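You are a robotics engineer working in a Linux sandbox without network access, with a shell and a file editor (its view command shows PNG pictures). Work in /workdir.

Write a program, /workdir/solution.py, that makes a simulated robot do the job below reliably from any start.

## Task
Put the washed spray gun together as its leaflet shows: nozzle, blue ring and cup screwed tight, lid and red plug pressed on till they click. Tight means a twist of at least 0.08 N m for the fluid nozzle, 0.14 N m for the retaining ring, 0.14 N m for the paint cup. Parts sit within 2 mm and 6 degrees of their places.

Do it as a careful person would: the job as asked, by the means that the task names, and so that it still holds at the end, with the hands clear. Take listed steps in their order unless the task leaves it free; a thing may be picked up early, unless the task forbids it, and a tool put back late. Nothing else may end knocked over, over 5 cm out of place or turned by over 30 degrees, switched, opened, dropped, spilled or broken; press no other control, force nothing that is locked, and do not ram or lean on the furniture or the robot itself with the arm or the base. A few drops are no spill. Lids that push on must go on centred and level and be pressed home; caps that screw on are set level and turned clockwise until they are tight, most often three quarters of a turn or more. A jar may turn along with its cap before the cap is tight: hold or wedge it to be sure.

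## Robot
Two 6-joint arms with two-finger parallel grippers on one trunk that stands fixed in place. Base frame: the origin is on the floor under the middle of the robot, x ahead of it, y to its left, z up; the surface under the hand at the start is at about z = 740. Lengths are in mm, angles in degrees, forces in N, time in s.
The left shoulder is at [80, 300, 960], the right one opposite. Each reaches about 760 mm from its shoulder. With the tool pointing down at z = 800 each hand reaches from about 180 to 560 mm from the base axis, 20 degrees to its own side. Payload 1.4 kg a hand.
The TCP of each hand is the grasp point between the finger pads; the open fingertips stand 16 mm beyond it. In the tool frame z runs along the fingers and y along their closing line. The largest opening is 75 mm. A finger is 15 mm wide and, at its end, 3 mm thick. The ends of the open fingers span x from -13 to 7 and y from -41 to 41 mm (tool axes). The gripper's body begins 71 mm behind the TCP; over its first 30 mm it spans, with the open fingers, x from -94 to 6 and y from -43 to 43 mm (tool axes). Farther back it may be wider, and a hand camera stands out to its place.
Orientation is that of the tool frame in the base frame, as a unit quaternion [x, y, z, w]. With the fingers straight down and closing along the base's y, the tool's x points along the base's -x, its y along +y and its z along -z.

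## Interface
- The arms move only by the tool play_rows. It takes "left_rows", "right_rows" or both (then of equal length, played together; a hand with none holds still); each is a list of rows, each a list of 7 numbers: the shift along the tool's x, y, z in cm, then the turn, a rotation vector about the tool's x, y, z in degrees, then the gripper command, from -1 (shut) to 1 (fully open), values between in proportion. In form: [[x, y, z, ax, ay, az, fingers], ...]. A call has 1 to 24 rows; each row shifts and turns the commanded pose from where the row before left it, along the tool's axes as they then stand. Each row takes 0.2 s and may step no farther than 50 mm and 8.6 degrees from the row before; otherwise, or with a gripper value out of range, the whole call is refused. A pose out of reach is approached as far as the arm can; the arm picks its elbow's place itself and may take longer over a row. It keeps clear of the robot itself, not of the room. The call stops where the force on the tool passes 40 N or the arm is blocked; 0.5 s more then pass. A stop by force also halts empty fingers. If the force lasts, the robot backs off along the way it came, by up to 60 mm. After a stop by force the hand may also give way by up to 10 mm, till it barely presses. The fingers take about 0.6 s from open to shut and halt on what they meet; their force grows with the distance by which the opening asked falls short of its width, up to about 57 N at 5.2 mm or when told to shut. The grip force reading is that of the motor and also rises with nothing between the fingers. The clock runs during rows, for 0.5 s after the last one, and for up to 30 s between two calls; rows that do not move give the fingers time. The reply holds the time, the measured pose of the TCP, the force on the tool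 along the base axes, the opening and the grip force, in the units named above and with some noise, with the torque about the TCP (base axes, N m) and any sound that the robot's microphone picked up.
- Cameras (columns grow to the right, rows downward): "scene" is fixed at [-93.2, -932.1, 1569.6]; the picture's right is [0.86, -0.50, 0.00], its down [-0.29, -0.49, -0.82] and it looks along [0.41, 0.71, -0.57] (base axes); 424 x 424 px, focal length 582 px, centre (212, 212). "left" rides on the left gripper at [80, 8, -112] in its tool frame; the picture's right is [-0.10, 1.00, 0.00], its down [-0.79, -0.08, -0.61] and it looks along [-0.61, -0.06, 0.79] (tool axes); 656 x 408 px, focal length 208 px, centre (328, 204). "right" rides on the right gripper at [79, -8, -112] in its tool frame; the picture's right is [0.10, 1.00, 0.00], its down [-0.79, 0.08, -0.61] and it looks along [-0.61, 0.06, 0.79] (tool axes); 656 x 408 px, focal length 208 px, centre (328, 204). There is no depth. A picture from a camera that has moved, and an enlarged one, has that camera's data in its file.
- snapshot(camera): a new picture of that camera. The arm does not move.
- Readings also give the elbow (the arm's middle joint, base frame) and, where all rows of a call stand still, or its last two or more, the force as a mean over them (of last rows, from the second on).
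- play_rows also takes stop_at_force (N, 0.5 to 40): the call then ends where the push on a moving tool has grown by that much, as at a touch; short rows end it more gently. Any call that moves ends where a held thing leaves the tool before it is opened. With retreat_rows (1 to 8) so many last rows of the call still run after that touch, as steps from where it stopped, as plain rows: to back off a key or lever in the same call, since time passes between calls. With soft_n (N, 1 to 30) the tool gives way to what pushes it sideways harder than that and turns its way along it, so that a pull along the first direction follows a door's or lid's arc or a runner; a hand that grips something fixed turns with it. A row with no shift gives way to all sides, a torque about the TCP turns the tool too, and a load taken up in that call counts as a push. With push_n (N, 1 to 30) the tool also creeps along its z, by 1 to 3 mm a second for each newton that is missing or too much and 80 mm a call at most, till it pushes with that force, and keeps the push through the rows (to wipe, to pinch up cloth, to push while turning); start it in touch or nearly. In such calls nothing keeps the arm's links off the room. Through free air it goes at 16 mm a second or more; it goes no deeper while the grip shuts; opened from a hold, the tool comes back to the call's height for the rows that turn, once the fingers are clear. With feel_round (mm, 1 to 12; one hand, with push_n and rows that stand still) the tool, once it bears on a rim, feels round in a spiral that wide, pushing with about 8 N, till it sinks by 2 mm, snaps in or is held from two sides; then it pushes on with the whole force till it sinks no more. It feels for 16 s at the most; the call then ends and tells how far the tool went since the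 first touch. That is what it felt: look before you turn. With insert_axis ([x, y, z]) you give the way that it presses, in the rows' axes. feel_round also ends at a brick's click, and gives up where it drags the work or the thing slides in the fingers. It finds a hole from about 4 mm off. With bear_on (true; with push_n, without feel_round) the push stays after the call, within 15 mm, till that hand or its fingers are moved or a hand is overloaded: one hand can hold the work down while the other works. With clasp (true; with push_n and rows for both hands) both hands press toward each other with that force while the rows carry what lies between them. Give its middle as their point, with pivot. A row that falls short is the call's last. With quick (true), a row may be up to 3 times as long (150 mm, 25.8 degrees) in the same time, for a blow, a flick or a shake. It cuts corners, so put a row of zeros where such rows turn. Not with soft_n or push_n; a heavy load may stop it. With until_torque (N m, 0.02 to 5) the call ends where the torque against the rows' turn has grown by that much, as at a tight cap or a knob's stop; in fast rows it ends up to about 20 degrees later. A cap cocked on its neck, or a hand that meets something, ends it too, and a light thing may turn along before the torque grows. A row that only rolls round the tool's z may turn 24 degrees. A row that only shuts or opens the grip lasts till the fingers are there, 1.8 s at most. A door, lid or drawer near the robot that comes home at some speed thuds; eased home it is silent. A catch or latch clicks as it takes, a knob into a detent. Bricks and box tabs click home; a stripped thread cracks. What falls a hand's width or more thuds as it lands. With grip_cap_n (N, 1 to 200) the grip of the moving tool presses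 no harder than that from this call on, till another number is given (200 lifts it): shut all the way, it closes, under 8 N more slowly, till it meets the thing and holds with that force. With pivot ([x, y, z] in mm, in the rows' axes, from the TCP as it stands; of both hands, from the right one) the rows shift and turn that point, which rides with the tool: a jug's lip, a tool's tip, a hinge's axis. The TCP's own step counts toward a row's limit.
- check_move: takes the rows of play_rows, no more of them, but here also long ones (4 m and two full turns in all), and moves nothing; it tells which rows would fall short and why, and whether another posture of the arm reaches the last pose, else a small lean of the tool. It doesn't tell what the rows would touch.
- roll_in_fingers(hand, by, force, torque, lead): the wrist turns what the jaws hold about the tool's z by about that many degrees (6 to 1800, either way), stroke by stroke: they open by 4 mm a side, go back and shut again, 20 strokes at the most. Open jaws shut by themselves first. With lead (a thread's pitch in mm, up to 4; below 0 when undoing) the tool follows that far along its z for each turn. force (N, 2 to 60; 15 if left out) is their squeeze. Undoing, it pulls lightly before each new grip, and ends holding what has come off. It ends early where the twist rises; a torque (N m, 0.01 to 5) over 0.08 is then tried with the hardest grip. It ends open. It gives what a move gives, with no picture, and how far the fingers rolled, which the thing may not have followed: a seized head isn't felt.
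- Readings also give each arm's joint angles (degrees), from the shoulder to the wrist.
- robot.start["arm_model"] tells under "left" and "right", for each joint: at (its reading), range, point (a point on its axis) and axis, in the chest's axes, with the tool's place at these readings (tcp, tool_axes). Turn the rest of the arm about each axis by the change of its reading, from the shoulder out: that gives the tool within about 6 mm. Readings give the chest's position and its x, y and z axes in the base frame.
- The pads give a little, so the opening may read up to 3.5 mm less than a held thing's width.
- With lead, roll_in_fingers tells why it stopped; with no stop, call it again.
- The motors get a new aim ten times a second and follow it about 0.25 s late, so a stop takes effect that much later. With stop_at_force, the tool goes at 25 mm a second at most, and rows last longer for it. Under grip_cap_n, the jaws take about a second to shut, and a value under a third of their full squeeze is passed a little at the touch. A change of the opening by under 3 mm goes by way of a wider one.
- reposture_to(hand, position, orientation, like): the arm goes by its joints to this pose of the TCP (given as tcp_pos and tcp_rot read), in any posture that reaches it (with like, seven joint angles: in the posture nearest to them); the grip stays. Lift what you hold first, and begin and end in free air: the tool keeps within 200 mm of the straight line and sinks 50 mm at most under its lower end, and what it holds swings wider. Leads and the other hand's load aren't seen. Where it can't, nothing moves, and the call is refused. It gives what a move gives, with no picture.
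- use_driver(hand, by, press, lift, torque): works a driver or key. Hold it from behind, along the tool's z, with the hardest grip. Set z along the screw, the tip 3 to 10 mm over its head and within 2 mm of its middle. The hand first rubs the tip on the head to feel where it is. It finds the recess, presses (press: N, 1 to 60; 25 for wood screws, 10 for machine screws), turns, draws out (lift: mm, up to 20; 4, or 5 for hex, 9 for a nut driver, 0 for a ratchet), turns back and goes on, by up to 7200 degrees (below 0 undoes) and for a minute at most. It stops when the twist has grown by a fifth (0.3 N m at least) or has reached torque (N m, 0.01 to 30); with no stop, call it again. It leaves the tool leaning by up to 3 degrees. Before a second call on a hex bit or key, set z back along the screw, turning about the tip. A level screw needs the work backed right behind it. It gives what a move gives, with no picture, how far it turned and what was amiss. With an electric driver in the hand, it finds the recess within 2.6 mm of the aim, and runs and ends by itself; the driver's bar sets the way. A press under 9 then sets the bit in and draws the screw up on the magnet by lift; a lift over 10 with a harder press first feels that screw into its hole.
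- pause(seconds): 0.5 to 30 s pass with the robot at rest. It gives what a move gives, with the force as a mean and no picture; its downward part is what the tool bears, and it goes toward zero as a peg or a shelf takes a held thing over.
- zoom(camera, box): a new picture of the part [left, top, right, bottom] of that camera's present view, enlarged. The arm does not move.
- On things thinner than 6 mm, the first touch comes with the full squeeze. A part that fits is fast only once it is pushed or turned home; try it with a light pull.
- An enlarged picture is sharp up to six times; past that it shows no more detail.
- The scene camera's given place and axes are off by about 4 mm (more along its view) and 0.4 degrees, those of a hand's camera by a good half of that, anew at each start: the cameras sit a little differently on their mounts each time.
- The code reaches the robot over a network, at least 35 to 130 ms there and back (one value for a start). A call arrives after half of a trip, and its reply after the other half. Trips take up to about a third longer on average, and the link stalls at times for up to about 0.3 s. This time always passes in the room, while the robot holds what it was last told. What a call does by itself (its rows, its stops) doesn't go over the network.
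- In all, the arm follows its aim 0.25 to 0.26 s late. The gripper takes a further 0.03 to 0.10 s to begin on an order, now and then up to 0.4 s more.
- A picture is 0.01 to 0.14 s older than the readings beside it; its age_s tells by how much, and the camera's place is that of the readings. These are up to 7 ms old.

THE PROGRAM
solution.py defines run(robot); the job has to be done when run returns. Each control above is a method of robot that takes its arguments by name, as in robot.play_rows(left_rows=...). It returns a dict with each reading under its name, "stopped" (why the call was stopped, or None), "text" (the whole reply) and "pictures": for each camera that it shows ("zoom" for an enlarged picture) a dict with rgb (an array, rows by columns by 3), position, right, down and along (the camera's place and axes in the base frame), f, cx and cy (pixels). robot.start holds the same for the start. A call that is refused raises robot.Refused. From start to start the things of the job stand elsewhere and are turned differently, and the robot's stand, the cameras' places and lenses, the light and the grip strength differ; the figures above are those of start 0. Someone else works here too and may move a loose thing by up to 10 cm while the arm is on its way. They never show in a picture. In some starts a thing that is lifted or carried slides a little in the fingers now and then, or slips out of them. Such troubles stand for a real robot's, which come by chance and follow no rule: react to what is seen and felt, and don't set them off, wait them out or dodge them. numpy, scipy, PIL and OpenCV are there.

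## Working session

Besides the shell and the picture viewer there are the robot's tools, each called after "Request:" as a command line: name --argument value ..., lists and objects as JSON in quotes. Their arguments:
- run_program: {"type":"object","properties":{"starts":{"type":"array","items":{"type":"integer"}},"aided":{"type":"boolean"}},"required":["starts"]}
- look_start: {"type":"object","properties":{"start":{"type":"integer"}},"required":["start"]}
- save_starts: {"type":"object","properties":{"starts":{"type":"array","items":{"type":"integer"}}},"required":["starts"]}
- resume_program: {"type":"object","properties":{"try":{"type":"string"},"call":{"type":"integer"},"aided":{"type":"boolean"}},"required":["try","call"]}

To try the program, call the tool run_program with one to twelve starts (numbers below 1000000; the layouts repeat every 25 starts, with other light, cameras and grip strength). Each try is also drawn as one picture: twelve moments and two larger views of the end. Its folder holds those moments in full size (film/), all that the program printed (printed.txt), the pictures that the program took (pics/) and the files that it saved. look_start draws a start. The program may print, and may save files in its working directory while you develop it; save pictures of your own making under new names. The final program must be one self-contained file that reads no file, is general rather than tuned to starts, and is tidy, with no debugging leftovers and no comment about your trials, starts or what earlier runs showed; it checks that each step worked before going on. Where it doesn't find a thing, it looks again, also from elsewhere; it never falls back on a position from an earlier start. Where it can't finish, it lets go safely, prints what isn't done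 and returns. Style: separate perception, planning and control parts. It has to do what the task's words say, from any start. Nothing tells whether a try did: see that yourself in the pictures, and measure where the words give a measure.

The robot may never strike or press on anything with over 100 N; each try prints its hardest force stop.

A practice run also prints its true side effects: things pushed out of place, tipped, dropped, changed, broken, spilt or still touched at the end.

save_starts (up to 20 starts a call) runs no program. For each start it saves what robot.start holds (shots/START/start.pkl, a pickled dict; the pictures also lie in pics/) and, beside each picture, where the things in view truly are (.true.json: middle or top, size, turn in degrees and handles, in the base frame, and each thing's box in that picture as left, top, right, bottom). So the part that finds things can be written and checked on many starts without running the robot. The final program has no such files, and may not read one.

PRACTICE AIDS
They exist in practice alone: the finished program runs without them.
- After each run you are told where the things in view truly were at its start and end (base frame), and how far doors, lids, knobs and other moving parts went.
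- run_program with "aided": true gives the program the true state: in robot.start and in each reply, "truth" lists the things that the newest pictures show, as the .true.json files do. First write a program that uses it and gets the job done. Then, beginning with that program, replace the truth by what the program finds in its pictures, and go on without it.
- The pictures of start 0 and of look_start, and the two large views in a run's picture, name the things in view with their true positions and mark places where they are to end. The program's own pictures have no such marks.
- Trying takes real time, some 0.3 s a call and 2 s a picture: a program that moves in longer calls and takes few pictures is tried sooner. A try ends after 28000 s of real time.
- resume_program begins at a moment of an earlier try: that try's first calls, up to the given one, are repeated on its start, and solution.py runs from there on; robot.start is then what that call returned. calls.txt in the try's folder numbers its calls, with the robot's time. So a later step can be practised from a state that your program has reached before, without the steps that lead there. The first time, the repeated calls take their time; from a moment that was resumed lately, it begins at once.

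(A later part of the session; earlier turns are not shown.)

```bash
cd /workdir; cat src/f_survey.py src/g_close.py src/h_bench.py
```

```text
# =====================================================================================
# Perception: where things stand on the table
# =====================================================================================

COLOURS = {     # usual tones and their spread
    "white": ((0.0, -0.04, 0.7), (0.05, 0.06, 0.25)),
    "black": ((-0.03, 0.02, -0.8), (0.06, 0.06, 0.35)),
    "steel": ((-0.04, -0.03, -0.25), (0.07, 0.09, 0.45)),
    "yellow": ((0.2, -0.95, -0.4), (0.1, 0.3, 0.5)),
    "blue": ((-0.65, 0.45, -0.9), (0.3, 0.2, 0.6)),
    "green": ((-0.65, -0.4, -0.4), (0.25, 0.15, 0.5)),
    "red": ((0.95, -0.12, -0.35), (0.3, 0.15, 0.4)),
}
WOOD = ((0.18, -0.3, -0.05), (0.08, 0.12, 0.35))


def colour_shares(view, palette, names):
    """For each named colour and each pixel, how surely it has that colour; 'table' names the bare table."""
    colours = cv2.GaussianBlur(palette.tones(view), (0, 0), float(np.clip(view.f / 500, 0.6, 1.5)))

    def likeness(usual, spread):
        return np.exp(-0.5 * (((colours - np.float32(usual)) / np.float32(spread)) ** 2).sum(2))

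    bare, wood = likeness(palette.table + [0, 0, -0.1], (0.05, 0.05, 0.25)), likeness(*WOOD)
    likes = [None if name == "table" else likeness(*COLOURS[name]) for name in names]
    return [bare / (bare + 0.05) if like is None else like / (like + bare + wood + 0.05) for like in likes]


class Volume:
    """The space over the table in cells, each with the share of the views that see each colour through it."""

    def __init__(self, views, palettes, table, names, grid, height):
        self.grid, self.table = grid, table
        self.heights = np.arange(grid.cell / 2, height, grid.cell)
        sums = np.zeros((len(names) + 1, len(self.heights), *grid.shape), np.float32)
        for view in views:
            free = np.float32(~hand_mask(view, 4))
            images = [free * share for share in colour_shares(view, palettes[view.hand], names)] + [free]
            nearness = np.float32(view.f / 208 * 300 ** 2 / (((grid.places - view.camera.p[:2]) ** 2).sum(2) + (view.camera.p[2] - table) ** 2))
            for first in range(0, len(images), 4):
                group = np.dstack(images[first:first + 4])
                for n, height in enumerate(self.heights):
                    laid = grid.lay(view, group, table + height).reshape(*grid.shape, -1)
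                    sums[first:first + 4, n] += np.moveaxis(laid, 2, 0) * nearness
        self.seen = sums[-1]
        sums[:-1] /= self.seen + 0.1
        self.shares = dict(zip(names, sums[:-1]))

    def slab(self, colour, low, high):
        layers = np.abs(self.heights - (low + high) / 2) <= max(high - low, self.grid.cell) / 2
        return self.shares[colour][layers].mean(0) if layers.any() else np.zeros(self.grid.shape, np.float32)

    def blob_scores(self, blob, foot):
        """How well a blob of one colour, and no more of that colour round it, fits at each cell, with its foot at this height."""
        size = int((blob.radius + 14) / self.grid.cell)
        offsets = (np.indices((2 * size + 1,) * 2) - size) * self.grid.cell
        radii, quarters = np.hypot(*offsets), np.round(np.arctan2(*offsets) / (np.pi / 2)) % 4

        def mean(slab, where):
            return cv2.filter2D(slab, -1, where / where.sum())

        body = (radii >= blob.hole) & (radii <= blob.radius)
        shell = (radii > blob.radius + 6) & (radii < blob.radius + 14)
        slab = self.slab(blob.colour, foot + blob.low, foot + blob.high)
        above = self.slab(blob.colour, foot + blob.high + 8, foot + blob.high + 20)
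        around = [mean(slab, shell & (quarters == n)) for n in range(4)] + [mean(above, body)]
        return mean(slab, body) - 0.5 * np.mean(around, 0) - 0.5 * np.max(around, 0)

    def candidates(self, blob, feet, taken=False, count=4):
        """The likeliest places of a blob's foot, as (score, place), the best first. taken: cells that something else explains."""
        scores = np.array([self.blob_scores(blob, foot) for foot in feet])
        best, found = scores.max(0) - 0.3 * taken, []
        for _ in range(count):
            cell = np.unravel_index(best.argmax(), best.shape)
            apart = np.linalg.norm(self.grid.places - self.grid.places[cell], axis=2)
            weights = np.maximum(best - best[cell] + 0.1 * abs(best[cell]) + 1e-6, 0) * (apart < 8)
            place = np.tensordot(weights, self.grid.places) / weights.sum()
            found.append((float(best[cell]), np.array([*place, self.table + feet[scores[:, cell[0], cell[1]].argmax()]])))
            best[apart < blob.radius + 10] = -1
        return found

    def gun_candidates(self, count=4):
        """The likeliest tops of the gun's head and inlet, as (score, head, inlet), the best first."""
        aside, higher = INLET_FROM_HEAD
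        feet, found = HEAD_HEIGHT + np.arange(-6, 7, 3.0), []
        columns = self.blob_scores(HEAD_BLOB, HEAD_HEIGHT)
        for score, inlet in self.candidates(INLET_BLOB, feet + higher, count=2 * count):
            ring = np.abs(np.linalg.norm(self.grid.places - inlet[:2], axis=2) - aside) < 5
            cell = np.unravel_index(np.where(ring, columns, -1).argmax(), ring.shape)
            head = np.array([*self.grid.places[cell], self.table + HEAD_HEIGHT])
            found.append((score + columns[cell], head, np.array([*inlet[:2], head[2] + higher])))
        return sorted(found, key=lambda entry: -entry[0])[:count]

    def hidden(self):
        """The cells through which hardly any view sees the bare table."""
        return (self.shares["table"] < 0.15) & (self.seen > 0.5)

    def covered(self, obstacles, margin, heights=(10,)):
        """The cells over which, at one of these heights, an obstacle is within the margin."""
        cells = np.zeros(self.grid.shape, bool)
        for obstacle, height in itertools.product(obstacles, heights):
            points = np.dstack([self.grid.places, np.full(self.grid.shape, self.table + height)]).reshape(-1, 3)
            cells |= Room([obstacle]).distance(points).reshape(self.grid.shape) < margin
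        return cells

    def guesses(self, parts, taken):
        """For each part, the places where it may stand, the likeliest first. taken: cells that something else explains."""
        hidden = np.pad(np.uint8(self.hidden()[1]), 20, mode="edge")
        large = cv2.dilate(cv2.erode(hidden, np.ones((27, 27), np.uint8)), np.ones((39, 39), np.uint8))[20:-20, 20:-20] > 0
        taken, found = taken | large, {}
        for part in sorted(parts, key=lambda p: (p.blob.colour == "steel", -p.blob.radius)):
            found[part.name] = [place for _, place in self.candidates(part.blob, part.feet, taken)]
            taken = taken | (np.linalg.norm(self.grid.places - found[part.name][0][:2], axis=2) < part.shape.radius + 3)
        return found

    def clutter(self, explained, holders):
        """Boxes round whatever else hides the table from all sides. Those round these holders get their heights."""
        hidden = self.hidden()
        footprint = cv2.morphologyEx(np.uint8(hidden[1] & ~explained), cv2.MORPH_OPEN, np.ones((3, 3), np.uint8))
        count, labels = cv2.connectedComponents(footprint)
        boxes = []
        for cells in (labels == n for n in range(1, count)):
            middle, size, yaw = cv2.minAreaRect(np.float32(self.grid.places[cells]))
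            known = [h.shape.top for h in holders if np.linalg.norm(self.grid.places[cells] - h.pose.p[:2], axis=1).min() < 25]
            height = max(known, default=min(30, self.grid.cell * np.cumprod(hidden[:, cells].mean(1) > 0.5).sum()))
            if cells.sum() >= 20 and np.prod(size) < 2 * cells.sum() * self.grid.cell ** 2:
                x, y = np.array(size) / 2 + 2
                boxes.append(block(upright([*middle, self.table], yaw), (-x, x), (-y, y), (0, height)))
        return boxes


def find_boards(points, table):
    """Slabs round the flat things, such as leaflets, on which many of these points lie."""
    points, boards = points[points[:, 2] > table + 10], []
    chance = np.random.default_rng(0)
    while len(points) > 25:
        trios = points[chance.integers(len(points), size=(300, 3))]
        normals = unit(np.cross(trios[:, 1] - trios[:, 0], trios[:, 2] - trios[:, 0]) + 1e-9)
        near = np.abs(normals @ points.T - (normals * trios[:, 0]).sum(1)[:, None]) < 3
        on = near[near.sum(1).argmax()]
        groups = connected_components(np.linalg.norm(points[on, None] - points[on], axis=2) < 70)[1]
        on[on] = groups == np.bincount(groups).argmax()
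        if on.sum() < 25:
            break
        middle = points[on].mean(0)
        normal = np.linalg.svd(points[on] - middle, full_matrices=False)[2][2]
        level = unit(np.cross(UP, normal))
        frame = Pose(middle, np.array([level, np.cross(normal, level), normal]).T)
        local = frame.into(points[on])
        low, high = local.min(0) - [15, 30, 2], local.max(0) + [15, 30, 2]
        boards.append(block(frame, *zip(low, high)))
        points = points[Room(boards[-1:]).distance(points) > 10]
    return boards


# =====================================================================================
# Perception: close looks
# =====================================================================================

FAIR_SUPPORT = 0.42     # the share of an outline that has to lie on edges


def colour_match(view, palette, part, body, others):
    """The share of the part's bulk that has its colour."""
    blob, angles = part.blob, np.radians(np.arange(0, 360, 20))
    points = body.pose.out([(r * np.cos(a), r * np.sin(a), z) for a in angles
                            for r in np.linspace(max(blob.hole, blob.radius / 2), blob.radius, 3) for z in np.linspace(blob.low, blob.high, 4)])
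    points = points[in_sight(view, points, others)]
    if len(points) < 10:
        return 0.0
    return float(sample(colour_shares(view, palette, [blob.colour])[0], view.project(points)[0][None]).mean())


def disc(place, radius, height):
    return Body(Shape([(0, 0), (radius, 0), (radius, height), (0, height)], rims=()), upright(place))


def variants(body, yaws=(), tilts=(), about=None):
    """The body, and the same turned by these yaws (if they would show) or tilted about an axis."""
    turns = [UP * yaw for yaw in yaws if body.shape.period] + [about * tilt for tilt in tilts]
    return [body] + [body.turned(by) for by in turns if by.any()]


def spot_part(view, palette, part, guess, span, table, others):
    """The fit of the part where it stands within the span of the guess; or None."""
    if part.holder and guess.pose.p[2] > table + part.holder[0] / 2:
        others = others + [disc([*guess.pose.p[:2], table], 40, part.holder[1])]
    body = search([view], variants(guess, np.arange(0, part.shape.period, 7.5)), (span, span, 0), others)
    fit = refine([view], body, [2, 2, 1, 0, 0, 5], others)
    if fit.support < FAIR_SUPPORT or fit.count < 60:
        return None
    return fit if span < 4 or colour_match(view, palette, part, fit.body, others) > 0.25 else None


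def spot_place(views, shape, guess):
    """A place on the gun, from views on both sides of it."""
    body = search(views, [Body(shape, upright(guess))], (16, 16, 10))
    fits = [refine([view], search([view], [body], (2, 2, 2)), [1, 1, 1, 0, 0, 0]) for view in views]
    middles = np.array([fit.body.middle for fit in fits])
    rays = unit(middles - [view.camera.p for view in views])
    firm = np.eye(3) - 0.97 * rays[:, :, None] * rays[:, None]
    middle = np.linalg.solve(firm.sum(0), (firm @ middles[..., None]).sum(0))[:, 0]
    return Fit(Body(shape, upright(middle - shape.middle)), min(fit.support for fit in fits), min(fit.count for fit in fits))


def anchor(view, place, span, others):
    """Shifts the view, across its line of sight, so that it shows the place where that is known to be. Returns the shift, or None."""
    ray = unit(place.middle - view.camera.p)
    across = np.eye(3) - np.outer(ray, ray)
    found = search([view], [place], (span,) * 3, others)
    fit = refine([view], Body(place.shape, place.pose.shifted(across @ (found.pose.p - place.pose.p))), [1, 1, 1, 0, 0, 0], others, reach=1.0)
    if fit.support < FAIR_SUPPORT or fit.count < 40:
        return None
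    shift = across @ (place.pose.p - fit.body.pose.p)
    view.camera, view.tool = view.camera.shifted(shift), view.tool.shifted(shift)
    return shift


def relate(views, trials, spans, others):
    """Fits a part that is about as one of the trial bodies, most likely as the first."""
    fits = [refine(views, body, [2, 2, 2, 3, 3, 5], others, reach=2.0) for body in (trials[0], search(views, trials, spans, others))]
    return fits[1] if fits[1].support > fits[0].support + 0.03 else fits[0]


# =====================================================================================
# Perception: what is known of the bench
# =====================================================================================

class Bench:
    def __init__(self, table):
        self.table = table      # its height
        self.palettes = {}      # of each hand's camera
        self.places = {}        # the gun's head and inlet
        self.loose = {}         # parts on the table
        self.fitted = {}        # parts on the gun
        self.holders = {}       # of the parts that came in one
        self.boards, self.clutter = [], []

    @property
    def gun(self):
        """The frame at the top of the head, with x toward the handle."""
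        head, inlet = (self.places[name].pose.p for name in ("head", "inlet"))
        return upright(head, bearing(head - inlet))

    def over_place(self, part, height):
        return self.places[part.place].pose.p + height * UP

    def stack(self, place, without=None):
        """A place on the gun with the parts that are on it."""
        base = self.places[place]
        on_it = [body for name, body in self.fitted.items() if PARTS[name].place == place and name != without]
        return Body(Stack([Body(b.shape, base.pose.inverse() @ b.pose) for b in [base] + on_it]), base.pose)

    def bearings(self, part, body):
        """How far a body is aside of the part's place, how high over it, and how much it is tilted."""
        offset = body.pose.p - self.over_place(part, 0)
        return np.hypot(*offset[:2]), offset[2], angle_between(body.axis, UP)

    def out_of_line(self, body):
        """The turn that would bring a body in line with the gun."""
        return wrap(bearing(self.gun.R[:, 0]) - body.yaw, 180)

    def bodies(self, without=None):
        return [body for name, body in {**self.loose, **self.fitted}.items() if name != without]

    def obstacles(self, without=None):
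        table = block(upright([0, 0, self.table]), (200, 1500), (-1500, 1500), (-60, 0))
        gun = gun_obstacles(self.gun) if self.places else []
        return [table] + gun + self.boards + self.clutter + [body_obstacle(b) for b in self.bodies(without) + list(self.holders.values())]
```

```bash
cd /workdir; cat src/k_plan.py
```

```text
# =====================================================================================
# Planning: what is in the way
# =====================================================================================

@dataclass
class Obstacle:
    """A box, or with `round` a cylinder about its z, grown by `pad`."""
    pose: Pose
    half: tuple
    pad: float = 0.0
    round: bool = False


def rod(a, b, radius):
    along = unit(np.subtract(b, a) + 1e-6)
    across = unit(np.cross(along, [0.6, 0.48, 0.64]))
    axes = np.array([across, np.cross(along, across), along]).T
    return Obstacle(Pose(np.add(a, b) / 2, axes), (0, 0, np.linalg.norm(np.subtract(b, a)) / 2), radius)


def drum(frame, radius, low, high):
    return Obstacle(frame @ upright([0, 0, (low + high) / 2]), (radius, radius, (high - low) / 2), round=True)


def block(frame, x, y, z):
    return Obstacle(frame @ upright(np.mean([x, y, z], axis=1)), np.ptp([x, y, z], axis=1) / 2)


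class Room:
    """A set of obstacles that tells the distance to the nearest."""

    def __init__(self, obstacles):
        self.places = np.array([o.pose.p for o in obstacles])[:, None]
        self.axes = np.array([o.pose.R for o in obstacles])
        self.halves = np.array([o.half for o in obstacles], float)[:, None]
        self.pads = np.array([o.pad for o in obstacles])[:, None]
        self.round = np.array([o.round for o in obstacles])

    def distance(self, points):
        local = np.abs((points - self.places) @ self.axes)
        local[self.round, :, 0] = np.hypot(local[self.round, :, 0], local[self.round, :, 1])
        local[self.round, :, 1] = 0
        beyond = local - self.halves
        return (np.linalg.norm(np.maximum(beyond, 0), axis=2) + np.minimum(beyond.max(2), 0) - self.pads).min(0)


def gun_obstacles(gun):
    """gun: the frame at the top of the head, with x toward the handle."""
    aside, height = INLET_FROM_HEAD
    inlet = gun @ upright([-aside, 0, height])
    handle = gun @ Pose(np.array([71.5, 0, -112.5]), turn([0, 14.4, 0]))
    rods = [((128, 0, -125), (148, 0, -130), 8), ((15, 0, -52), (92, 0, -65), 10), ((-15, 0, -76), (-aside, 0, -76), 11),
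            ((0, -28, -103), (0, 28, -103), 11)]
    return ([drum(gun, 7, -21, 0), drum(gun, 18, -145, -20.7), drum(inlet, 7, -13, 0), drum(inlet, 11, -35, -12),
             block(handle, (-59, 59), (-12, 12), (-16, 16)),
             block(gun, (50, 90), (-28, 28), (-181, -96)), block(gun, (-32, 112), (-42, 42), (-181, -174))]
            + [rod(gun.out(a), gun.out(b), radius) for a, b, radius in rods])


def body_obstacle(body):
    return drum(body.pose, body.shape.radius, body.shape.bottom, body.shape.top)


CAMERA_BALL = (np.array([84.0, 0.0, -118.0]), 25.0)


def arm_obstacles(arm, q):
    """One arm as it stands in the way of the other, with the berth that the robot keeps between them."""
    tool, joints = arm.model.tool(q), arm.model.joints(q)
    wide = arm.opening / 2
    solids = [rod(joints[1], joints[2], 50), rod(joints[2], joints[3], 45), rod(joints[3], joints[4], 42),
              rod(joints[4], tool.out([-44, 0, -110]), 42), block(tool, (-94, 8), (-wide - 40, wide + 40), (-101, -50)),
              block(tool, (-60, 7), (-wide - 25, wide + 25), (-50, -20)), block(tool, (-25, 7), (-wide - 10, wide + 10), (-20, 16)),
              rod(tool.out([0, 0, -120]), tool.out(CAMERA_BALL[0]), CAMERA_BALL[1])]
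    return [replace(solid, pad=solid.pad + 25) for solid in solids]


def strung(a, b, count):
    return np.linspace(np.array(a, float), np.array(b, float), count)


def finger_points(opening):
    """Points on the edges of the fingers, in the tool frame."""
    edges = [strung(a, b, 5) for solid in hand_solids(opening)[:4] for a, b in zip(solid[:4], solid[4:])]
    return np.vstack(edges)


def bulk_balls(model, q):
    """Balls that cover the arm and the hand, but for the fingers."""
    tool, joints = model.tool(q), model.joints(q)
    plate = [(x, y, -85) for x in (-80, -44, -8) for y in (-31, 0, 31)]
    groups = [(tool.out(plate), 22), (tool.out(strung((10, 0, -120), (60, 0, -120), 3)), 18), (tool.out([CAMERA_BALL[0]]), CAMERA_BALL[1]),
              (strung(tool.out([-44, 0, -120]), joints[4], 3), 40), (strung(joints[4], joints[3], 3), 42), (strung(joints[3], joints[2], 7), 45)]
    return np.vstack([g for g, _ in groups]), np.concatenate([np.full(len(g), radius) for g, radius in groups])


def load_points(body):
    """Points round a held body, in its pose's parent frame."""
    angles = np.radians(np.arange(0, 360, 30))
    heights = np.linspace(0, body.shape.top, 4)
    return body.pose.out([(body.shape.radius * np.cos(a), body.shape.radius * np.sin(a), z) for a in angles for z in heights])


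# =====================================================================================
# Planning: grasps, viewpoints and paths
# =====================================================================================

FINGER_GAP = 6.0        # between each open finger and the part, where there is room
LEANS = range(10, 56, 5)


@dataclass
class Grasp:
    take: float         # the heading of the hand where it takes the part
    lean: float
    opening: float
    lift: np.ndarray    # the way from there into free air
    put: float = 0.0    # its heading at the gun
    span: tuple = ()    # the headings that it can have there


def grasp_pose(part, foot, heading, lean):
    """The tool's pose that holds the part, whose lowest point is at foot, between the fingertips."""
    axes = tool_axes(heading, lean)
    ahead = np.clip(7 * np.cos(lean * RAD) - 0.15 * lean, 0, 5)
    return Pose(foot + part.pinch * UP - ahead * level_way(heading) - axes @ FINGER_CORNER, axes)


class Planner:
    """Judges the poses of one arm among obstacles."""
    BERTH = 16.0        # kept on the way

    def __init__(self, arm, obstacles):
        self.arm, self.model, self.room = arm, arm.model, Room(obstacles)
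        self.shoulder = arm.chain.shoulder

    def angles(self, pose):
        """Joint angles for a pose, or None."""
        facing = bearing(pose.p - self.shoulder)
        q = self.model.motor_angles(pose, np.array([-facing, 25, 90, 30, 90, 0.0]))
        return q if q is not None and self.arm.chain.margin(q) > 3 and self.model.bend(q) > 32 else None

    def clearances(self, q, opening, load=None, graze=0.0):
        """How far the fingers, with what they hold, and the rest of the arm stay from everything.

        The fingers count as `graze` higher than they are, where they are meant to come near what is below.
        """
        tool = self.model.tool(q)
        tips = finger_points(opening) if load is None else np.vstack([finger_points(opening), load_points(load)])
        centres, radii = bulk_balls(self.model, q)
        gaps = self.room.distance(np.vstack([tool.out(tips) + graze * UP, centres]))
        return gaps[:len(tips)].min(), (gaps[len(tips):] - radii).min()

    def clearance(self, q):
        return min(self.clearances(q, self.arm.opening, self.arm.load))

    def cost(self, pose, opening, tip_room=6.0):
        """Low for a pose well within reach and well clear; infinite for one that cannot be had."""
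        q = self.angles(pose)
        if q is None:
            return np.inf
        tips, bulk = self.clearances(q, opening, graze=4.0)
        if tips < tip_room / 3 or bulk < 4:
            return np.inf
        tight = [1 - self.arm.chain.margin(q) / 20, 1 - (self.model.bend(q) - 32) / 30, 1 - tips / tip_room, 1 - bulk / 25]
        return float((np.maximum(tight, 0) ** 2).sum())

    def facing(self, point):
        return bearing(point - self.shoulder)

    def is_free(self, start, goal):
        """Whether the straight way between two postures keeps its berth, or near its ends what they have."""
        tools = [self.arm.chain.pose(q) for q in (start, goal)]
        length = np.linalg.norm(tools[1].p - tools[0].p) + 3 * np.abs(goal - start).max()
        first, last = (min(gap, 0.7 * gap) for gap in map(self.clearance, (start, goal)))
        return all(self.clearance(start + t * (goal - start)) >= min(self.BERTH, first + 0.06 * t * length, last + 0.06 * (1 - t) * length)
                   for t in np.linspace(0, 1, int(length / 20) + 3)[1:-1])

    def path(self, goal):
        """Joint angles to pass on a free way to the goal, ending with it; or None."""
        start = self.arm.q
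        if self.clearance(goal) < 1:
            return None
        if self.is_free(start, goal):
            return [goal]
        exits, entries = ([end] + [q for q in self.retreats(end) if self.is_free(end, q)] for end in (start, goal))
        ways = [[a, *between, b] for a in exits for b in entries for between in ([], [self.rest_angles()])]
        for way in sorted(ways, key=lambda w: np.abs(np.diff([start, *w, goal], axis=0)).max(1).sum()):
            if all(self.is_free(a, b) for a, b in zip(way, way[1:])):
                return [q for q in way if q is not start and q is not goal] + [goal]
        return None

    def retreats(self, q):
        """Postures in free air above and behind this one."""
        tool = self.model.tool(q)
        back = -level_way(self.facing(tool.p))
        shifts = [UP * up + back * far for up, far in ((50, 0), (110, 20), (180, 60), (20, 80), (100, 130), (260, 100))]
        return [q for q in (self.angles(tool.shifted(shift)) for shift in shifts) if q is not None and self.clearance(q) > self.BERTH]

    def rest_angles(self):
        side = SIDE[self.arm.hand]
        return self.angles(Pose(np.array([300, side * 340, 1000.0]), tool_axes(side * 5, 30)))

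    def blockage(self, eye, body):
        """Zero where the eye has a free sight of the body; it grows as obstacles come between."""
        way = unit(eye - body.middle)
        line = strung(body.middle + way * (body.shape.reach + 20), eye - way * 50, 20)
        return max(0.0, 1 - self.room.distance(line).min() / min(body.shape.radius + 6, 20))

    def viewpoint(self, point, headings, elevations, distances, dislike):
        """Joint angles from which the camera sees the point below its fingers, or None. dislike: a cost for each place of the camera."""
        best, best_cost = None, np.inf
        for heading, elevation, distance in itertools.product(headings, elevations, distances):
            eye = point - distance * (level_way(heading) * np.cos(elevation * RAD) - UP * np.sin(elevation * RAD))
            for below in (22, 32, 12):
                cost = dislike(eye) + distance / 500 + abs(below - 22) / 100
                if cost < best_cost:
                    axes = tool_axes(heading, 52.4 - elevation + below)
                    pose = Pose(eye - axes @ self.model.mount().p, axes)
                    cost += self.cost(pose, self.arm.opening, tip_room=40)
                    if cost < best_cost:
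                        best, best_cost = pose, cost
        return None if best is None else self.angles(best)

    def turning_span(self, part, foot, lean, rise):
        """The widest run of headings in which the hand can hold the part at this place and rise from it, and the cost of each."""
        headings = self.facing(foot) + np.arange(-70, 71, 10)
        poses = [grasp_pose(part, foot, heading, lean) for heading in headings]
        costs = np.array([np.inf if self.angles(pose.shifted(rise * UP)) is None else self.cost(pose, part.width + 2 * FINGER_GAP) for pose in poses])
        runs = [list(run) for good, run in itertools.groupby(range(len(costs)), lambda n: costs[n] < 0.45) if good]
        run = max(runs, key=len, default=[])
        return headings[run], costs[run]

    def best_turning(self, part, foot, rise):
        """The lean at which the hand can turn the part farthest at this place, and the lowest and highest heading; or None."""
        spans = [(lean, self.turning_span(part, foot, lean, rise)[0]) for lean in LEANS]
        lean, span = max(spans, key=lambda pair: min(len(pair[1]), 14) - abs(pair[0] - 28) / 15)
        return (lean, span[0], span[-1]) if len(span) > 3 else None

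    def takes(self, part, body, lean, gap):
        """The ways to take the part at this lean and lift it clear, as (cost, grasp)."""
        foot, opening, facing = body.pose.p, part.width + 2 * gap, self.facing(body.pose.p)
        for aside in wrap(body.yaw - facing, 60) + np.array([-60, 0, 60]) if part.by_flats else np.arange(-90, 91, 10):
            pose = grasp_pose(part, foot, facing + aside, lean)
            cost = self.cost(pose, opening) + ((lean - 30) / 50) ** 2 + (aside / 200) ** 2
            for slant in (0.0, 0.6) if np.isfinite(cost) else ():
                lift = (part.shape.top - part.pinch + 25) * (UP - slant * level_way(facing + aside))
                worst = max(self.cost(pose.shifted(lift * share), opening) for share in (0.5, 1))
                if np.isfinite(worst):
                    yield cost + worst / 2 + slant / 4, Grasp(facing + aside, lean, opening, lift)
                    break

    def grasp(self, part, body, seat, rise, yaw, gap):
        """The best way to take the part and bring it to a seat, or None. yaw: how it should stand there, or None."""
        best, best_cost = None, np.inf
        for lean in LEANS:
            takes = list(self.takes(part, body, lean, gap))
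            span, costs = self.turning_span(part, seat, lean, rise) if takes else ((), ())
            if len(span) < (3 if part.fit == "screw" else 1):
                continue
            middle = (span[0] + span[-1]) / 2
            for cost, grasp in takes:
                wanted = middle if yaw is None else middle + wrap(grasp.take + yaw - body.yaw - middle, 180)
                put = float(np.clip(wanted, span[0], span[-1]))
                cost += np.interp(put, span, costs) + ((put - middle) / 70) ** 2 + (put != wanted) + max(0, 1 - np.ptp(span) / 70)
                if cost < best_cost:
                    best, best_cost = replace(grasp, put=put, span=(span[0], span[-1])), cost
        return best
```

```bash
cd /workdir; cat src/m_control.py src/n_scout.py
```

```text
# =====================================================================================
# Control: one arm
# =====================================================================================

class Trouble(Exception):
    """A step did not go as it should."""


def blend(a, b, t):
    return Pose(a.p + t * (b.p - a.p), turn(t * rotvec(b.R @ a.R.T)) @ a.R)


def eased(count):
    """Shares of a way, one for each row, that start and end gently."""
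    speeds = np.minimum(1.0, np.minimum(np.arange(1, count + 1), np.arange(count, 0, -1)) / 2.5)
    return np.cumsum(speeds) / speeds.sum()


class Arm:
    """Moves one hand in true coordinates, and takes its pictures."""
    FULL_OPENING = 75.0
    FRICTION = np.array([0.06, 0.17, 0.1, 0.2, 0.15, 0.22])     # how far each joint trails its aim
    STRAY_STEP = 1.4

    def __init__(self, robot, hand):
        self.robot, self.hand = robot, hand
        self.model = ArmModel(robot.start, hand)
        self.chain = self.model.chain
        self.q, self.slack = self.chain.at.copy(), np.zeros(6)
        self.read(robot.start)
        self.aim = self.q.copy()            # the joint angles that the last command asks for
        self.doubt = 1.0                    # how unsure that is, as a share of the scatter of one move
        self.grip = 2 * self.opening / self.FULL_OPENING - 1
        self.load = None                    # the held body, in the tool's frame
        self.load_width = 0.0
        self.heard = []

    def read(self, reply):
        read = Pose(np.array(reply[self.hand + "_tcp_pos"]), Rotation.from_quat(reply[self.hand + "_tcp_rot"]).as_matrix())
        coarse = np.array(reply[self.hand + "_joint angles"])[Chain.USED]
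        q = self.chain.solve(read, coarse)
        self.moved_to(coarse if q is None else q)
        self.opening = reply[self.hand + "_opening"]
        self.force = np.array(reply[self.hand + "_force"])
        self.torque = np.array(reply[self.hand + "_wrist_torque"])

    def moved_to(self, q):
        """Each link trails its motor within the joint's play."""
        self.slack = np.clip(self.slack - (q - self.q) / ArmModel.PRIOR[9], -1, 1)
        self.q = q

    @property
    def tool(self):
        return self.model.tool(self.q, self.slack)

    @property
    def held(self):
        return Body(self.load.shape, self.tool @ self.load.pose)

    @held.setter
    def held(self, body):
        self.load = Body(body.shape, self.tool.inverse() @ body.pose)

    def paced(self, aims):
        """The same way with more rows where the joints stray fast from their readings, since they lag there."""
        corners = np.array([self.aim, *aims])
        strays = np.abs(np.diff([self.model.errors(q) for q in corners], axis=0)).max(1, initial=0)
        return [q for a, b, stray in zip(corners, corners[1:], strays) for q in np.linspace(a, b, int(stray / self.STRAY_STEP) + 2)[1:]]

    def play(self, aims, rest=0, **options):
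        """Commands these joint angles, a row each, and then rows that stand still. Returns why it stopped short, or None."""
        aims = self.paced(aims) + [None] * rest
        for first in range(0, len(aims), 24):
            rows, before = [], self.chain.pose(self.aim)
            for q in aims[first:first + 24]:
                row = np.zeros(6)
                if q is not None:       # the robot takes shifts to a tenth of a millimetre
                    step = before.inverse() @ self.chain.pose(q)
                    row = np.round(np.r_[step.p / 10, rotvec(step.R)], 2)
                    before, self.aim = before @ Pose(10 * row[:3], turn(row[3:])), q
                rows.append([*row.tolist(), float(np.clip(self.grip, -1, 1))])
            reply = self.robot.play_rows(**{self.hand + "_rows": rows}, **options)
            self.read(reply)
            self.heard += [reply["heard"]] if reply.get("heard") else []
            stopped = reply["stopped"] or next((line for line in reply["text"].splitlines() if "out of reach" in line), None)
            exact = self.chain.solve(before, self.aim)
            if stopped or exact is None:
                self.aim, self.doubt = self.q.copy(), 2.0
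            else:
                self.aim = exact
            if self.load and self.opening < self.load_width / 2:
                self.load = None
                raise Trouble("the part slipped out of the fingers")
            if stopped:
                return stopped
        return None

    def learn(self, expected, way):
        """Where the joints come to rest in free air tells what the command truly asks for."""
        self.doubt += 0.04 + np.abs(way).max() / 40
        gain = self.doubt / (1 + self.doubt)
        self.aim, self.doubt = self.aim + gain * (self.q - expected), self.doubt * (1 - gain)

    def joint_rows(self, start, goal, step=40.0, swing=7.5):
        for count in range(1, 200):
            aims = [start + t * (goal - start) for t in eased(count)]
            poses = [self.chain.pose(q) for q in [start] + aims]
            if all(np.linalg.norm(b.p - a.p) <= step and np.linalg.norm(rotvec(b.R @ a.R.T)) <= swing
                   for a, b in zip(poses, poses[1:])):
                return aims

    def go_joints(self, path, rest=0):
        """A move through free air by way of these joint angles."""
        way = path[-1] - ([self.q] + path)[-2]
        corners = [self.aim] + path[:-1] + [path[-1] + np.sign(way) * self.FRICTION]
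        stopped = self.play([q for a, b in zip(corners, corners[1:]) for q in self.joint_rows(a, b)], rest)
        if not stopped:
            self.learn(path[-1], way)
        return stopped

    def angles_for(self, goal, guess=None):
        """The motor angles for a true pose that is approached from where the arm stands."""
        q = self.model.motor_angles(goal, self.q if guess is None else guess, self.slack)
        if q is None or self.chain.margin(q) < 1.5:
            raise Trouble("a pose is out of reach")
        slack = np.where(np.abs(q - self.q) > 0.03, -np.sign(q - self.q), self.slack)
        return q + self.model.errors(q, self.slack) - self.model.errors(q, slack)

    def follow(self, poses, start=None, free=True, rest=0, **options):
        """Takes the tool through true poses, a row each, leading each joint by its friction."""
        aims, first = [], self.q if start is None else self.angles_for(start)
        before = first
        for pose in poses:
            q = self.angles_for(pose, before)
            aims.append(q + np.clip(4 * (q - before) / max(np.abs(q - before).max(), 0.2), -1, 1) * self.FRICTION)
            before = q
        stopped = self.play(aims, rest, **options)
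        if free and not stopped:
            self.learn(before, before - first)
        return stopped

    def go_line(self, goal, speed=100.0, start=None, **options):
        """A straight move at about this speed (mm a second)."""
        start = start or self.tool
        count = max(np.linalg.norm(goal.p - start.p) / (0.2 * speed), np.linalg.norm(rotvec(goal.R @ start.R.T)) / 6)
        return self.follow([blend(start, goal, t) for t in eased(int(np.ceil(count + 1.5)))], start, **options)

    def lift(self, height, speed=40.0):
        """Raises the tool by this height; where that is out of reach, it also draws back."""
        for slant in (0.0, 0.4, 0.8, 1.5):
            goal = self.tool.shifted(height * (UP - slant * level_way(tool_heading(self.tool))))
            q = self.model.motor_angles(goal, self.q)
            if q is not None and self.chain.margin(q) > 2 and self.model.bend(q) > 30:
                break
        self.go_line(goal, speed)

    def feel_way(self, goal, force=15.0):
        """A slow straight move that gives up where it meets something. Friction alone can stop it once."""
        if all(self.go_line(goal, 25, stop_at_force=force) for _ in range(3)):
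            raise Trouble("something is in the hand's way")

    def go_round(self, start, point, angle, sink=0.0, step=6.0, **options):
        """Turns the tool from the start pose about the upright through a point, sinking as it goes."""
        shares = eased(int(np.ceil(abs(angle) / step + 1.5)))
        return self.follow([start.turned(UP * angle * t, point).shifted(-UP * sink * t) for t in shares], start, **options)

    def settle(self, goal, point=FINGER_CORNER, across=0.6, height=1.0, tries=10):
        """Brings a point of the tool to its place in the goal pose; each move scatters, so it may take several. Returns the miss."""
        for _ in range(tries):
            miss = goal.out(point) - self.tool.out(point)
            twist = np.linalg.norm(rotvec(goal.R @ self.tool.R.T))
            if np.hypot(*miss[:2]) < across and abs(miss[2]) < height and twist < 1 or self.force[2] > 10 and miss[2] < 0:
                break
            self.go_line(goal, 25) if max(np.linalg.norm(miss), twist) > 4 else self.follow([goal])
        return goal.out(point) - self.tool.out(point)

    def set_opening(self, opening):
        self.grip, self.load = float(np.clip(2 * opening / self.FULL_OPENING - 1, -1, 1)), None
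        self.play([], rest=2, grip_cap_n=200)

    def squeeze(self, force):
        self.grip = -1.0
        self.play([], rest=2, grip_cap_n=force)

    def grip_part(self, part, force):
        self.squeeze(force)
        if not -4.5 < self.opening - part.width < 3.5:
            raise Trouble(f"the fingers did not get the {part.name}")

    def take(self, part, body):
        """Shuts the fingers on a part, which they draw to their middle."""
        self.grip_part(part, part.squeeze)
        local = self.tool.inverse() @ body.pose
        self.load, self.load_width = Body(body.shape, local.shifted(-local.p * [0, 1, 0])), self.opening

    def picture(self, box=None):
        """A view from the hand's camera, enlarged to the box if one is given."""
        if box is None:
            picture = self.robot.snapshot(camera=self.hand)["pictures"][self.hand]
        else:
            picture = self.robot.zoom(camera=self.hand, box=[int(round(v)) for v in box])["pictures"]["zoom"]
        q = self.chain.solve(camera_pose(picture) @ self.model.given_mount.inverse(), self.q)
        if q is not None:
            self.moved_to(q)
        return self.view(picture)

    def view(self, picture):
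        tool = self.tool
        return View(np.asarray(picture["rgb"]), picture["f"], np.array([picture["cx"], picture["cy"]]) - 0.5, self.hand,
                    self.q.copy(), self.slack.copy(), self.opening, tool, tool @ self.model.mount())

    def wide_view(self):
        """What the camera would take in as it stands, without a new picture."""
        return self.view(self.robot.start["pictures"][self.hand])

    def picture_of(self, point, radius):
        """An enlarged view of the ball round a point."""
        wide = self.wide_view()
        height, width = wide.rgb.shape[:2]
        ball = point + radius * np.vstack([wide.camera.R.T, -wide.camera.R.T])
        pixels = wide.project(ball)[0]
        low, high = pixels.min(0), pixels.max(0)
        half = np.array([width, height]) / 2 * np.clip(((high - low) / [width, height]).max(), 1 / 6, 0.98)
        middle = np.clip((low + high) / 2, half, [width, height] - half)
        return self.picture([*(middle - half), *(middle + half)])


class Mover:
    """Takes the two arms from place to place without touching anything."""

    def __init__(self, robot, bench):
        self.arms = [Arm(robot, hand) for hand in HANDS]
        self.bench = bench

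    def other(self, arm):
        return self.arms[1 - self.arms.index(arm)]

    def nearest_first(self, point):
        return sorted(self.arms, key=lambda arm: np.linalg.norm(point - arm.chain.shoulder))

    def planner(self, arm, without=None):
        other = self.other(arm)
        load = [body_obstacle(other.held)] if other.load else []
        return Planner(arm, self.bench.obstacles(without) + arm_obstacles(other, other.q) + load)

    def travel(self, arm, goal):
        """Takes the arm on a free way to a pose or to joint angles."""
        planner = self.planner(arm)
        q = planner.angles(goal) if isinstance(goal, Pose) else goal
        path = None if q is None else planner.path(q)
        if path is None:
            raise Trouble("there is no free way")
        if arm.go_joints(path):
            raise Trouble("a move was stopped")

    def rest(self, arm):
        arm.model.trim = np.zeros(3)
        q = self.planner(arm).rest_angles()
        if np.abs(q - arm.q).max() > 3:
            self.travel(arm, q)


# =====================================================================================
# Control: looking round
# =====================================================================================

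SWEEP = (       # poses of the left hand, mirrored for the right: x, y, z, heading, lean, roll
    (330, 300, 960, -10, 45, 0), (370, 150, 1030, -25, 55, 50), (290, 130, 940, -5, 50, -50), (330, 140, 960, -5, 0, 0),
    (400, 60, 990, -10, 20, 0), (340, 80, 1040, -45, 45, 0), (490, 170, 970, -5, 15, 0), (540, 260, 1010, 0, 55, 25),
    (480, 340, 1000, -30, 40, -40), (450, 400, 1020, -35, 60, -20), (380, 270, 950, -50, 20, 20), (280, 250, 1060, 15, 40, -30))


class Scout:
    """Moves the cameras about to find things, and keeps the bench up to date."""

    def __init__(self, mover, bench):
        self.mover, self.bench = mover, bench
        self.anchors = {}       # for a hand and a place on the gun: the joint angles and the trim at its last good look

    def sweep(self, shift):
        """Pictures of the bench from all round."""
        views = []
        for arm in self.mover.arms:
            side = SIDE[arm.hand]
            arm.set_opening(arm.FULL_OPENING)
            for x, y, z, heading, lean, roll in SWEEP:
                planner = self.mover.planner(arm)
                q = planner.angles(Pose((np.array([x, y, z]) + shift) * [1, side, 1], tool_axes(side * heading, lean, side * roll)))
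                path = planner.path(q) if q is not None and planner.clearance(q) > 10 else None
                if path and not arm.go_joints(path, rest=2):
                    views.append(arm.picture())
            self.mover.rest(arm)
        return views

    def calibrate(self, views):
        """Learns from the views where the hands truly are, how the table lies and what stands tall on it."""
        bench, models = self.bench, {arm.hand: arm.model for arm in self.mover.arms}
        sightings = match_tracks(views)
        if len(sightings) < 500:
            raise Trouble("the pictures show too little to go by")
        points = firm_points(views, sightings, *calibrate(models, views, sightings))
        bench.palettes = {hand: Palette([view for view in views if view.hand == hand], bench.table) for hand in HANDS}
        stand, bench.table = levelling(fit_table(views, bench.palettes, bench.table), np.array([450.0, 0.0]))
        for model in models.values():
            model.stand = stand
        for view in views:
            view.tool, view.camera = stand @ view.tool, stand @ view.camera
        bench.boards = find_boards(stand.out(points), bench.table)

    def survey(self, attempt):
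        """Finds the gun, if it is not yet known, and all that stands on the table; at each attempt from other places."""
        bench, views = self.bench, self.sweep(min(attempt, 1) * 25 * level_way(140 * attempt))
        if not bench.palettes:
            self.calibrate(views)
        if not bench.places:
            self.find_gun(Volume(views, bench.palettes, bench.table, [HEAD_BLOB.colour, INLET_BLOB.colour], Grid(3), 190))
        self.find_parts(Volume(views, bench.palettes, bench.table, [*COLOURS, "table"], Grid(3), 111))

    def find_gun(self, volume):
        shapes, (aside, higher) = {"head": HEAD, "inlet": INLET}, INLET_FROM_HEAD
        for _, *guesses in volume.gun_candidates():
            self.bench.places = {name: Body(shape, upright(guess)) for (name, shape), guess in zip(shapes.items(), guesses)}
            middle = np.mean(guesses, 0) - 15 * UP
            if all(self.aim_camera(arm, middle, (-10, 0, 10), (25, 35)) for arm in self.mover.arms):
                fits = {name: spot_place([arm.picture_of(body.middle, 42) for arm in self.mover.arms], body.shape, body.pose.p)
                        for name, body in self.bench.places.items()}
                apart = fits["inlet"].body.pose.p - fits["head"].body.pose.p
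                if min(fit.support for fit in fits.values()) > FAIR_SUPPORT and np.hypot(np.hypot(*apart[:2]) - aside, apart[2] - higher) < 4:
                    self.bench.places = {name: fit.body for name, fit in fits.items()}
                    return
        self.bench.places = {}
        raise Trouble("the gun is not to be seen")

    def find_parts(self, volume):
        bench = self.bench
        fixed = volume.covered(gun_obstacles(bench.gun), 8) | volume.covered(bench.boards, 12, range(10, 300, 20)) | (volume.seen[1] < 0.5)
        guesses = volume.guesses([part for name, part in PARTS.items() if name not in bench.fitted], fixed)
        bench.loose = {name: Body(PARTS[name].shape, upright(places[0])) for name, places in guesses.items()}
        for name in sorted(guesses, key=lambda name: -guesses[name][0][1]):
            self.find_part(PARTS[name], guesses[name], 10 + PARTS[name].shape.radius / 2)
        standing = [body_obstacle(body) for name, body in bench.loose.items() if name not in bench.holders]
        bench.clutter = volume.clutter(fixed | volume.covered(standing, 8, (4,)), bench.holders.values())

    def find_part(self, part, guesses, span):
        """Looks closely at each guess in turn, from two sides if need be. Returns whether the part is at one."""
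        bench = self.bench
        bench.loose.pop(part.name, None)
        for guess, elsewhere in itertools.product(guesses, (False, True)):
            trials = [Body(part.shape, upright([*guess[:2], bench.table + foot])) for foot in part.feet]
            view = self.view_of(trials[0], span, elsewhere)
            fits = [view and self.spot(view, part, trial, span) for trial in trials]
            if any(fits):
                fit = max(filter(None, fits), key=lambda fit: fit.support + 0.05 * (fit is fits[0]))
                bench.loose[part.name] = fit.body
                if part.holder and fit is fits[0]:
                    bench.holders[part.name] = disc([*fit.body.pose.p[:2], bench.table], 15, part.holder[1])
                return True
        return False

    def spot(self, view, part, guess, span):
        return spot_part(view, self.bench.palettes[view.hand], part, guess, span, self.bench.table, self.bench.bodies(part.name))

    def all_in_place(self, point):
        """Whether the loose parts near a point still stand where they stood."""
        near = [(name, body) for name, body in self.bench.loose.items() if np.linalg.norm(body.pose.p - point) < 200]
        return all(self.find_part(PARTS[name], [body.pose.p], 6) for name, body in near)

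    def aim_camera(self, arm, point, asides, elevations, dislike=lambda eye: 0.0):
        """Sets a camera on a point, from about the side of its shoulder. Returns whether that could be done."""
        planner = self.mover.planner(arm)
        q = planner.viewpoint(point, planner.facing(point) + np.array(asides), elevations, (240, 280, 330), dislike)
        path = None if q is None else planner.path(q)
        if path is not None and np.abs(q - arm.q).max() > 3:
            arm.go_joints(path)
        return path is not None and np.abs(q - arm.q).max() < 10

    def view_of(self, body, span, elsewhere):
        """An enlarged view of a body on the table, or None. elsewhere: not from where the camera stands."""
        arm = self.mover.nearest_first(body.middle)[0]
        sight, wide, radius = Planner(arm, self.bench.obstacles()), arm.wide_view(), body.shape.reach + span
        line = body.middle - wide.camera.p
        ball = body.middle + radius * np.vstack([np.eye(3), -np.eye(3)])
        fine = np.linalg.norm(line) < 360 and 25 < angle_between(line, -UP) < 62 and in_sight(wide, ball).all()
        if elsewhere or not fine or sight.blockage(wide.camera.p, body) > 0:
            def dislike(eye):
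                return 2 * sight.blockage(eye, body) + elsewhere * (angle_between(body.middle - eye, line) < 25)
            self.mover.rest(self.mover.other(arm))
            if not self.aim_camera(arm, body.middle, (0, -20, 20, -40, 40), (45, 58), dislike):
                return None
        return arm.picture_of(body.middle, radius)

    def post_watcher(self, arm, point, apart=60):
        """Sets the other hand's camera where it sees the point from the side of this one's."""
        watcher, facing = self.mover.other(arm), bearing(point - arm.wide_view().camera.p)

        def dislike(eye):
            return ((abs(wrap(bearing(point - eye) - facing)) - apart) / 30) ** 2
        if watcher.opening > 10:
            watcher.set_opening(4)
        if not self.aim_camera(watcher, point, range(-50, 51, 10), (20, 30), dislike):
            raise Trouble("the other hand finds no place to look from")

    def views_at_gun(self, arm, part, body):
        """Views from both hands of a body at the part's place, set right by that place; and what may hide the body."""
        place = self.bench.stack(part.place, part.name)
        beside = [self.bench.stack(name) for name in self.bench.places if name != part.place]
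        heights = [b.pose.p[2] + z for b in (place, body) for z in (b.shape.bottom, b.shape.top)]
        middle = np.array([*place.pose.p[:2], (min(heights) + max(heights)) / 2])
        views = []
        for looker in (arm, self.mover.other(arm)):
            view, other = looker.picture_of(middle, np.ptp(heights) / 2 + 14), self.mover.other(looker)
            view.foreign = (other.tool, other.opening)
            self.set_right(looker, view, part.place, place, beside + [Body(body.shape, body.pose.shifted(1.5 * UP))])
            views.append(view)
        return views, beside + [place]

    def set_right(self, arm, view, name, place, others):
        """Trims an arm, and its view, by a place on the gun; the less the arm has moved since it last saw that, the less it can be off."""
        last_q, trim = self.anchors.get((arm.hand, name), (None, np.zeros(3)))
        view.camera, view.tool = (pose.shifted(trim - arm.model.trim) for pose in (view.camera, view.tool))
        moved = np.inf if last_q is None else np.abs(arm.q - last_q).max()
        shift = anchor(view, place, min(2 + moved / 12, 6), others) if moved > 0.2 else None
        if shift is not None:
            trim = trim + shift
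            self.anchors[arm.hand, name] = arm.q, trim
        arm.model.trim = trim

    def find_held(self, arm, part):
        """Finds how the held part stands at the gun, and so how it lies in the fingers."""
        for apart in (None, 40, 80):
            if apart:
                self.post_watcher(arm, arm.held.pose.p, apart)
            views, others = self.views_at_gun(arm, part, arm.held)
            fit = relate(views, variants(arm.held, (-6, 6), (-24, -16, -8, 8, 16, 24), arm.tool.R[:, 1]), (10, 10, 12), others)
            if fit.support > FAIR_SUPPORT:
                arm.held = fit.body
                return
        raise Trouble(f"the {part.name} is not to be seen in the fingers")

    def find_fitted(self, arm, part, apart=60):
        """The part as it stands free on the gun, or None."""
        body = self.bench.fitted[part.name]
        self.post_watcher(arm, body.middle, apart)
        views, others = self.views_at_gun(arm, part, body)
        fit = relate(views, variants(body, np.arange(0, part.shape.period, 7.5)), (3, 3, part.entry - part.seat + 2), others)
        return fit.body if fit.support > FAIR_SUPPORT else None
```

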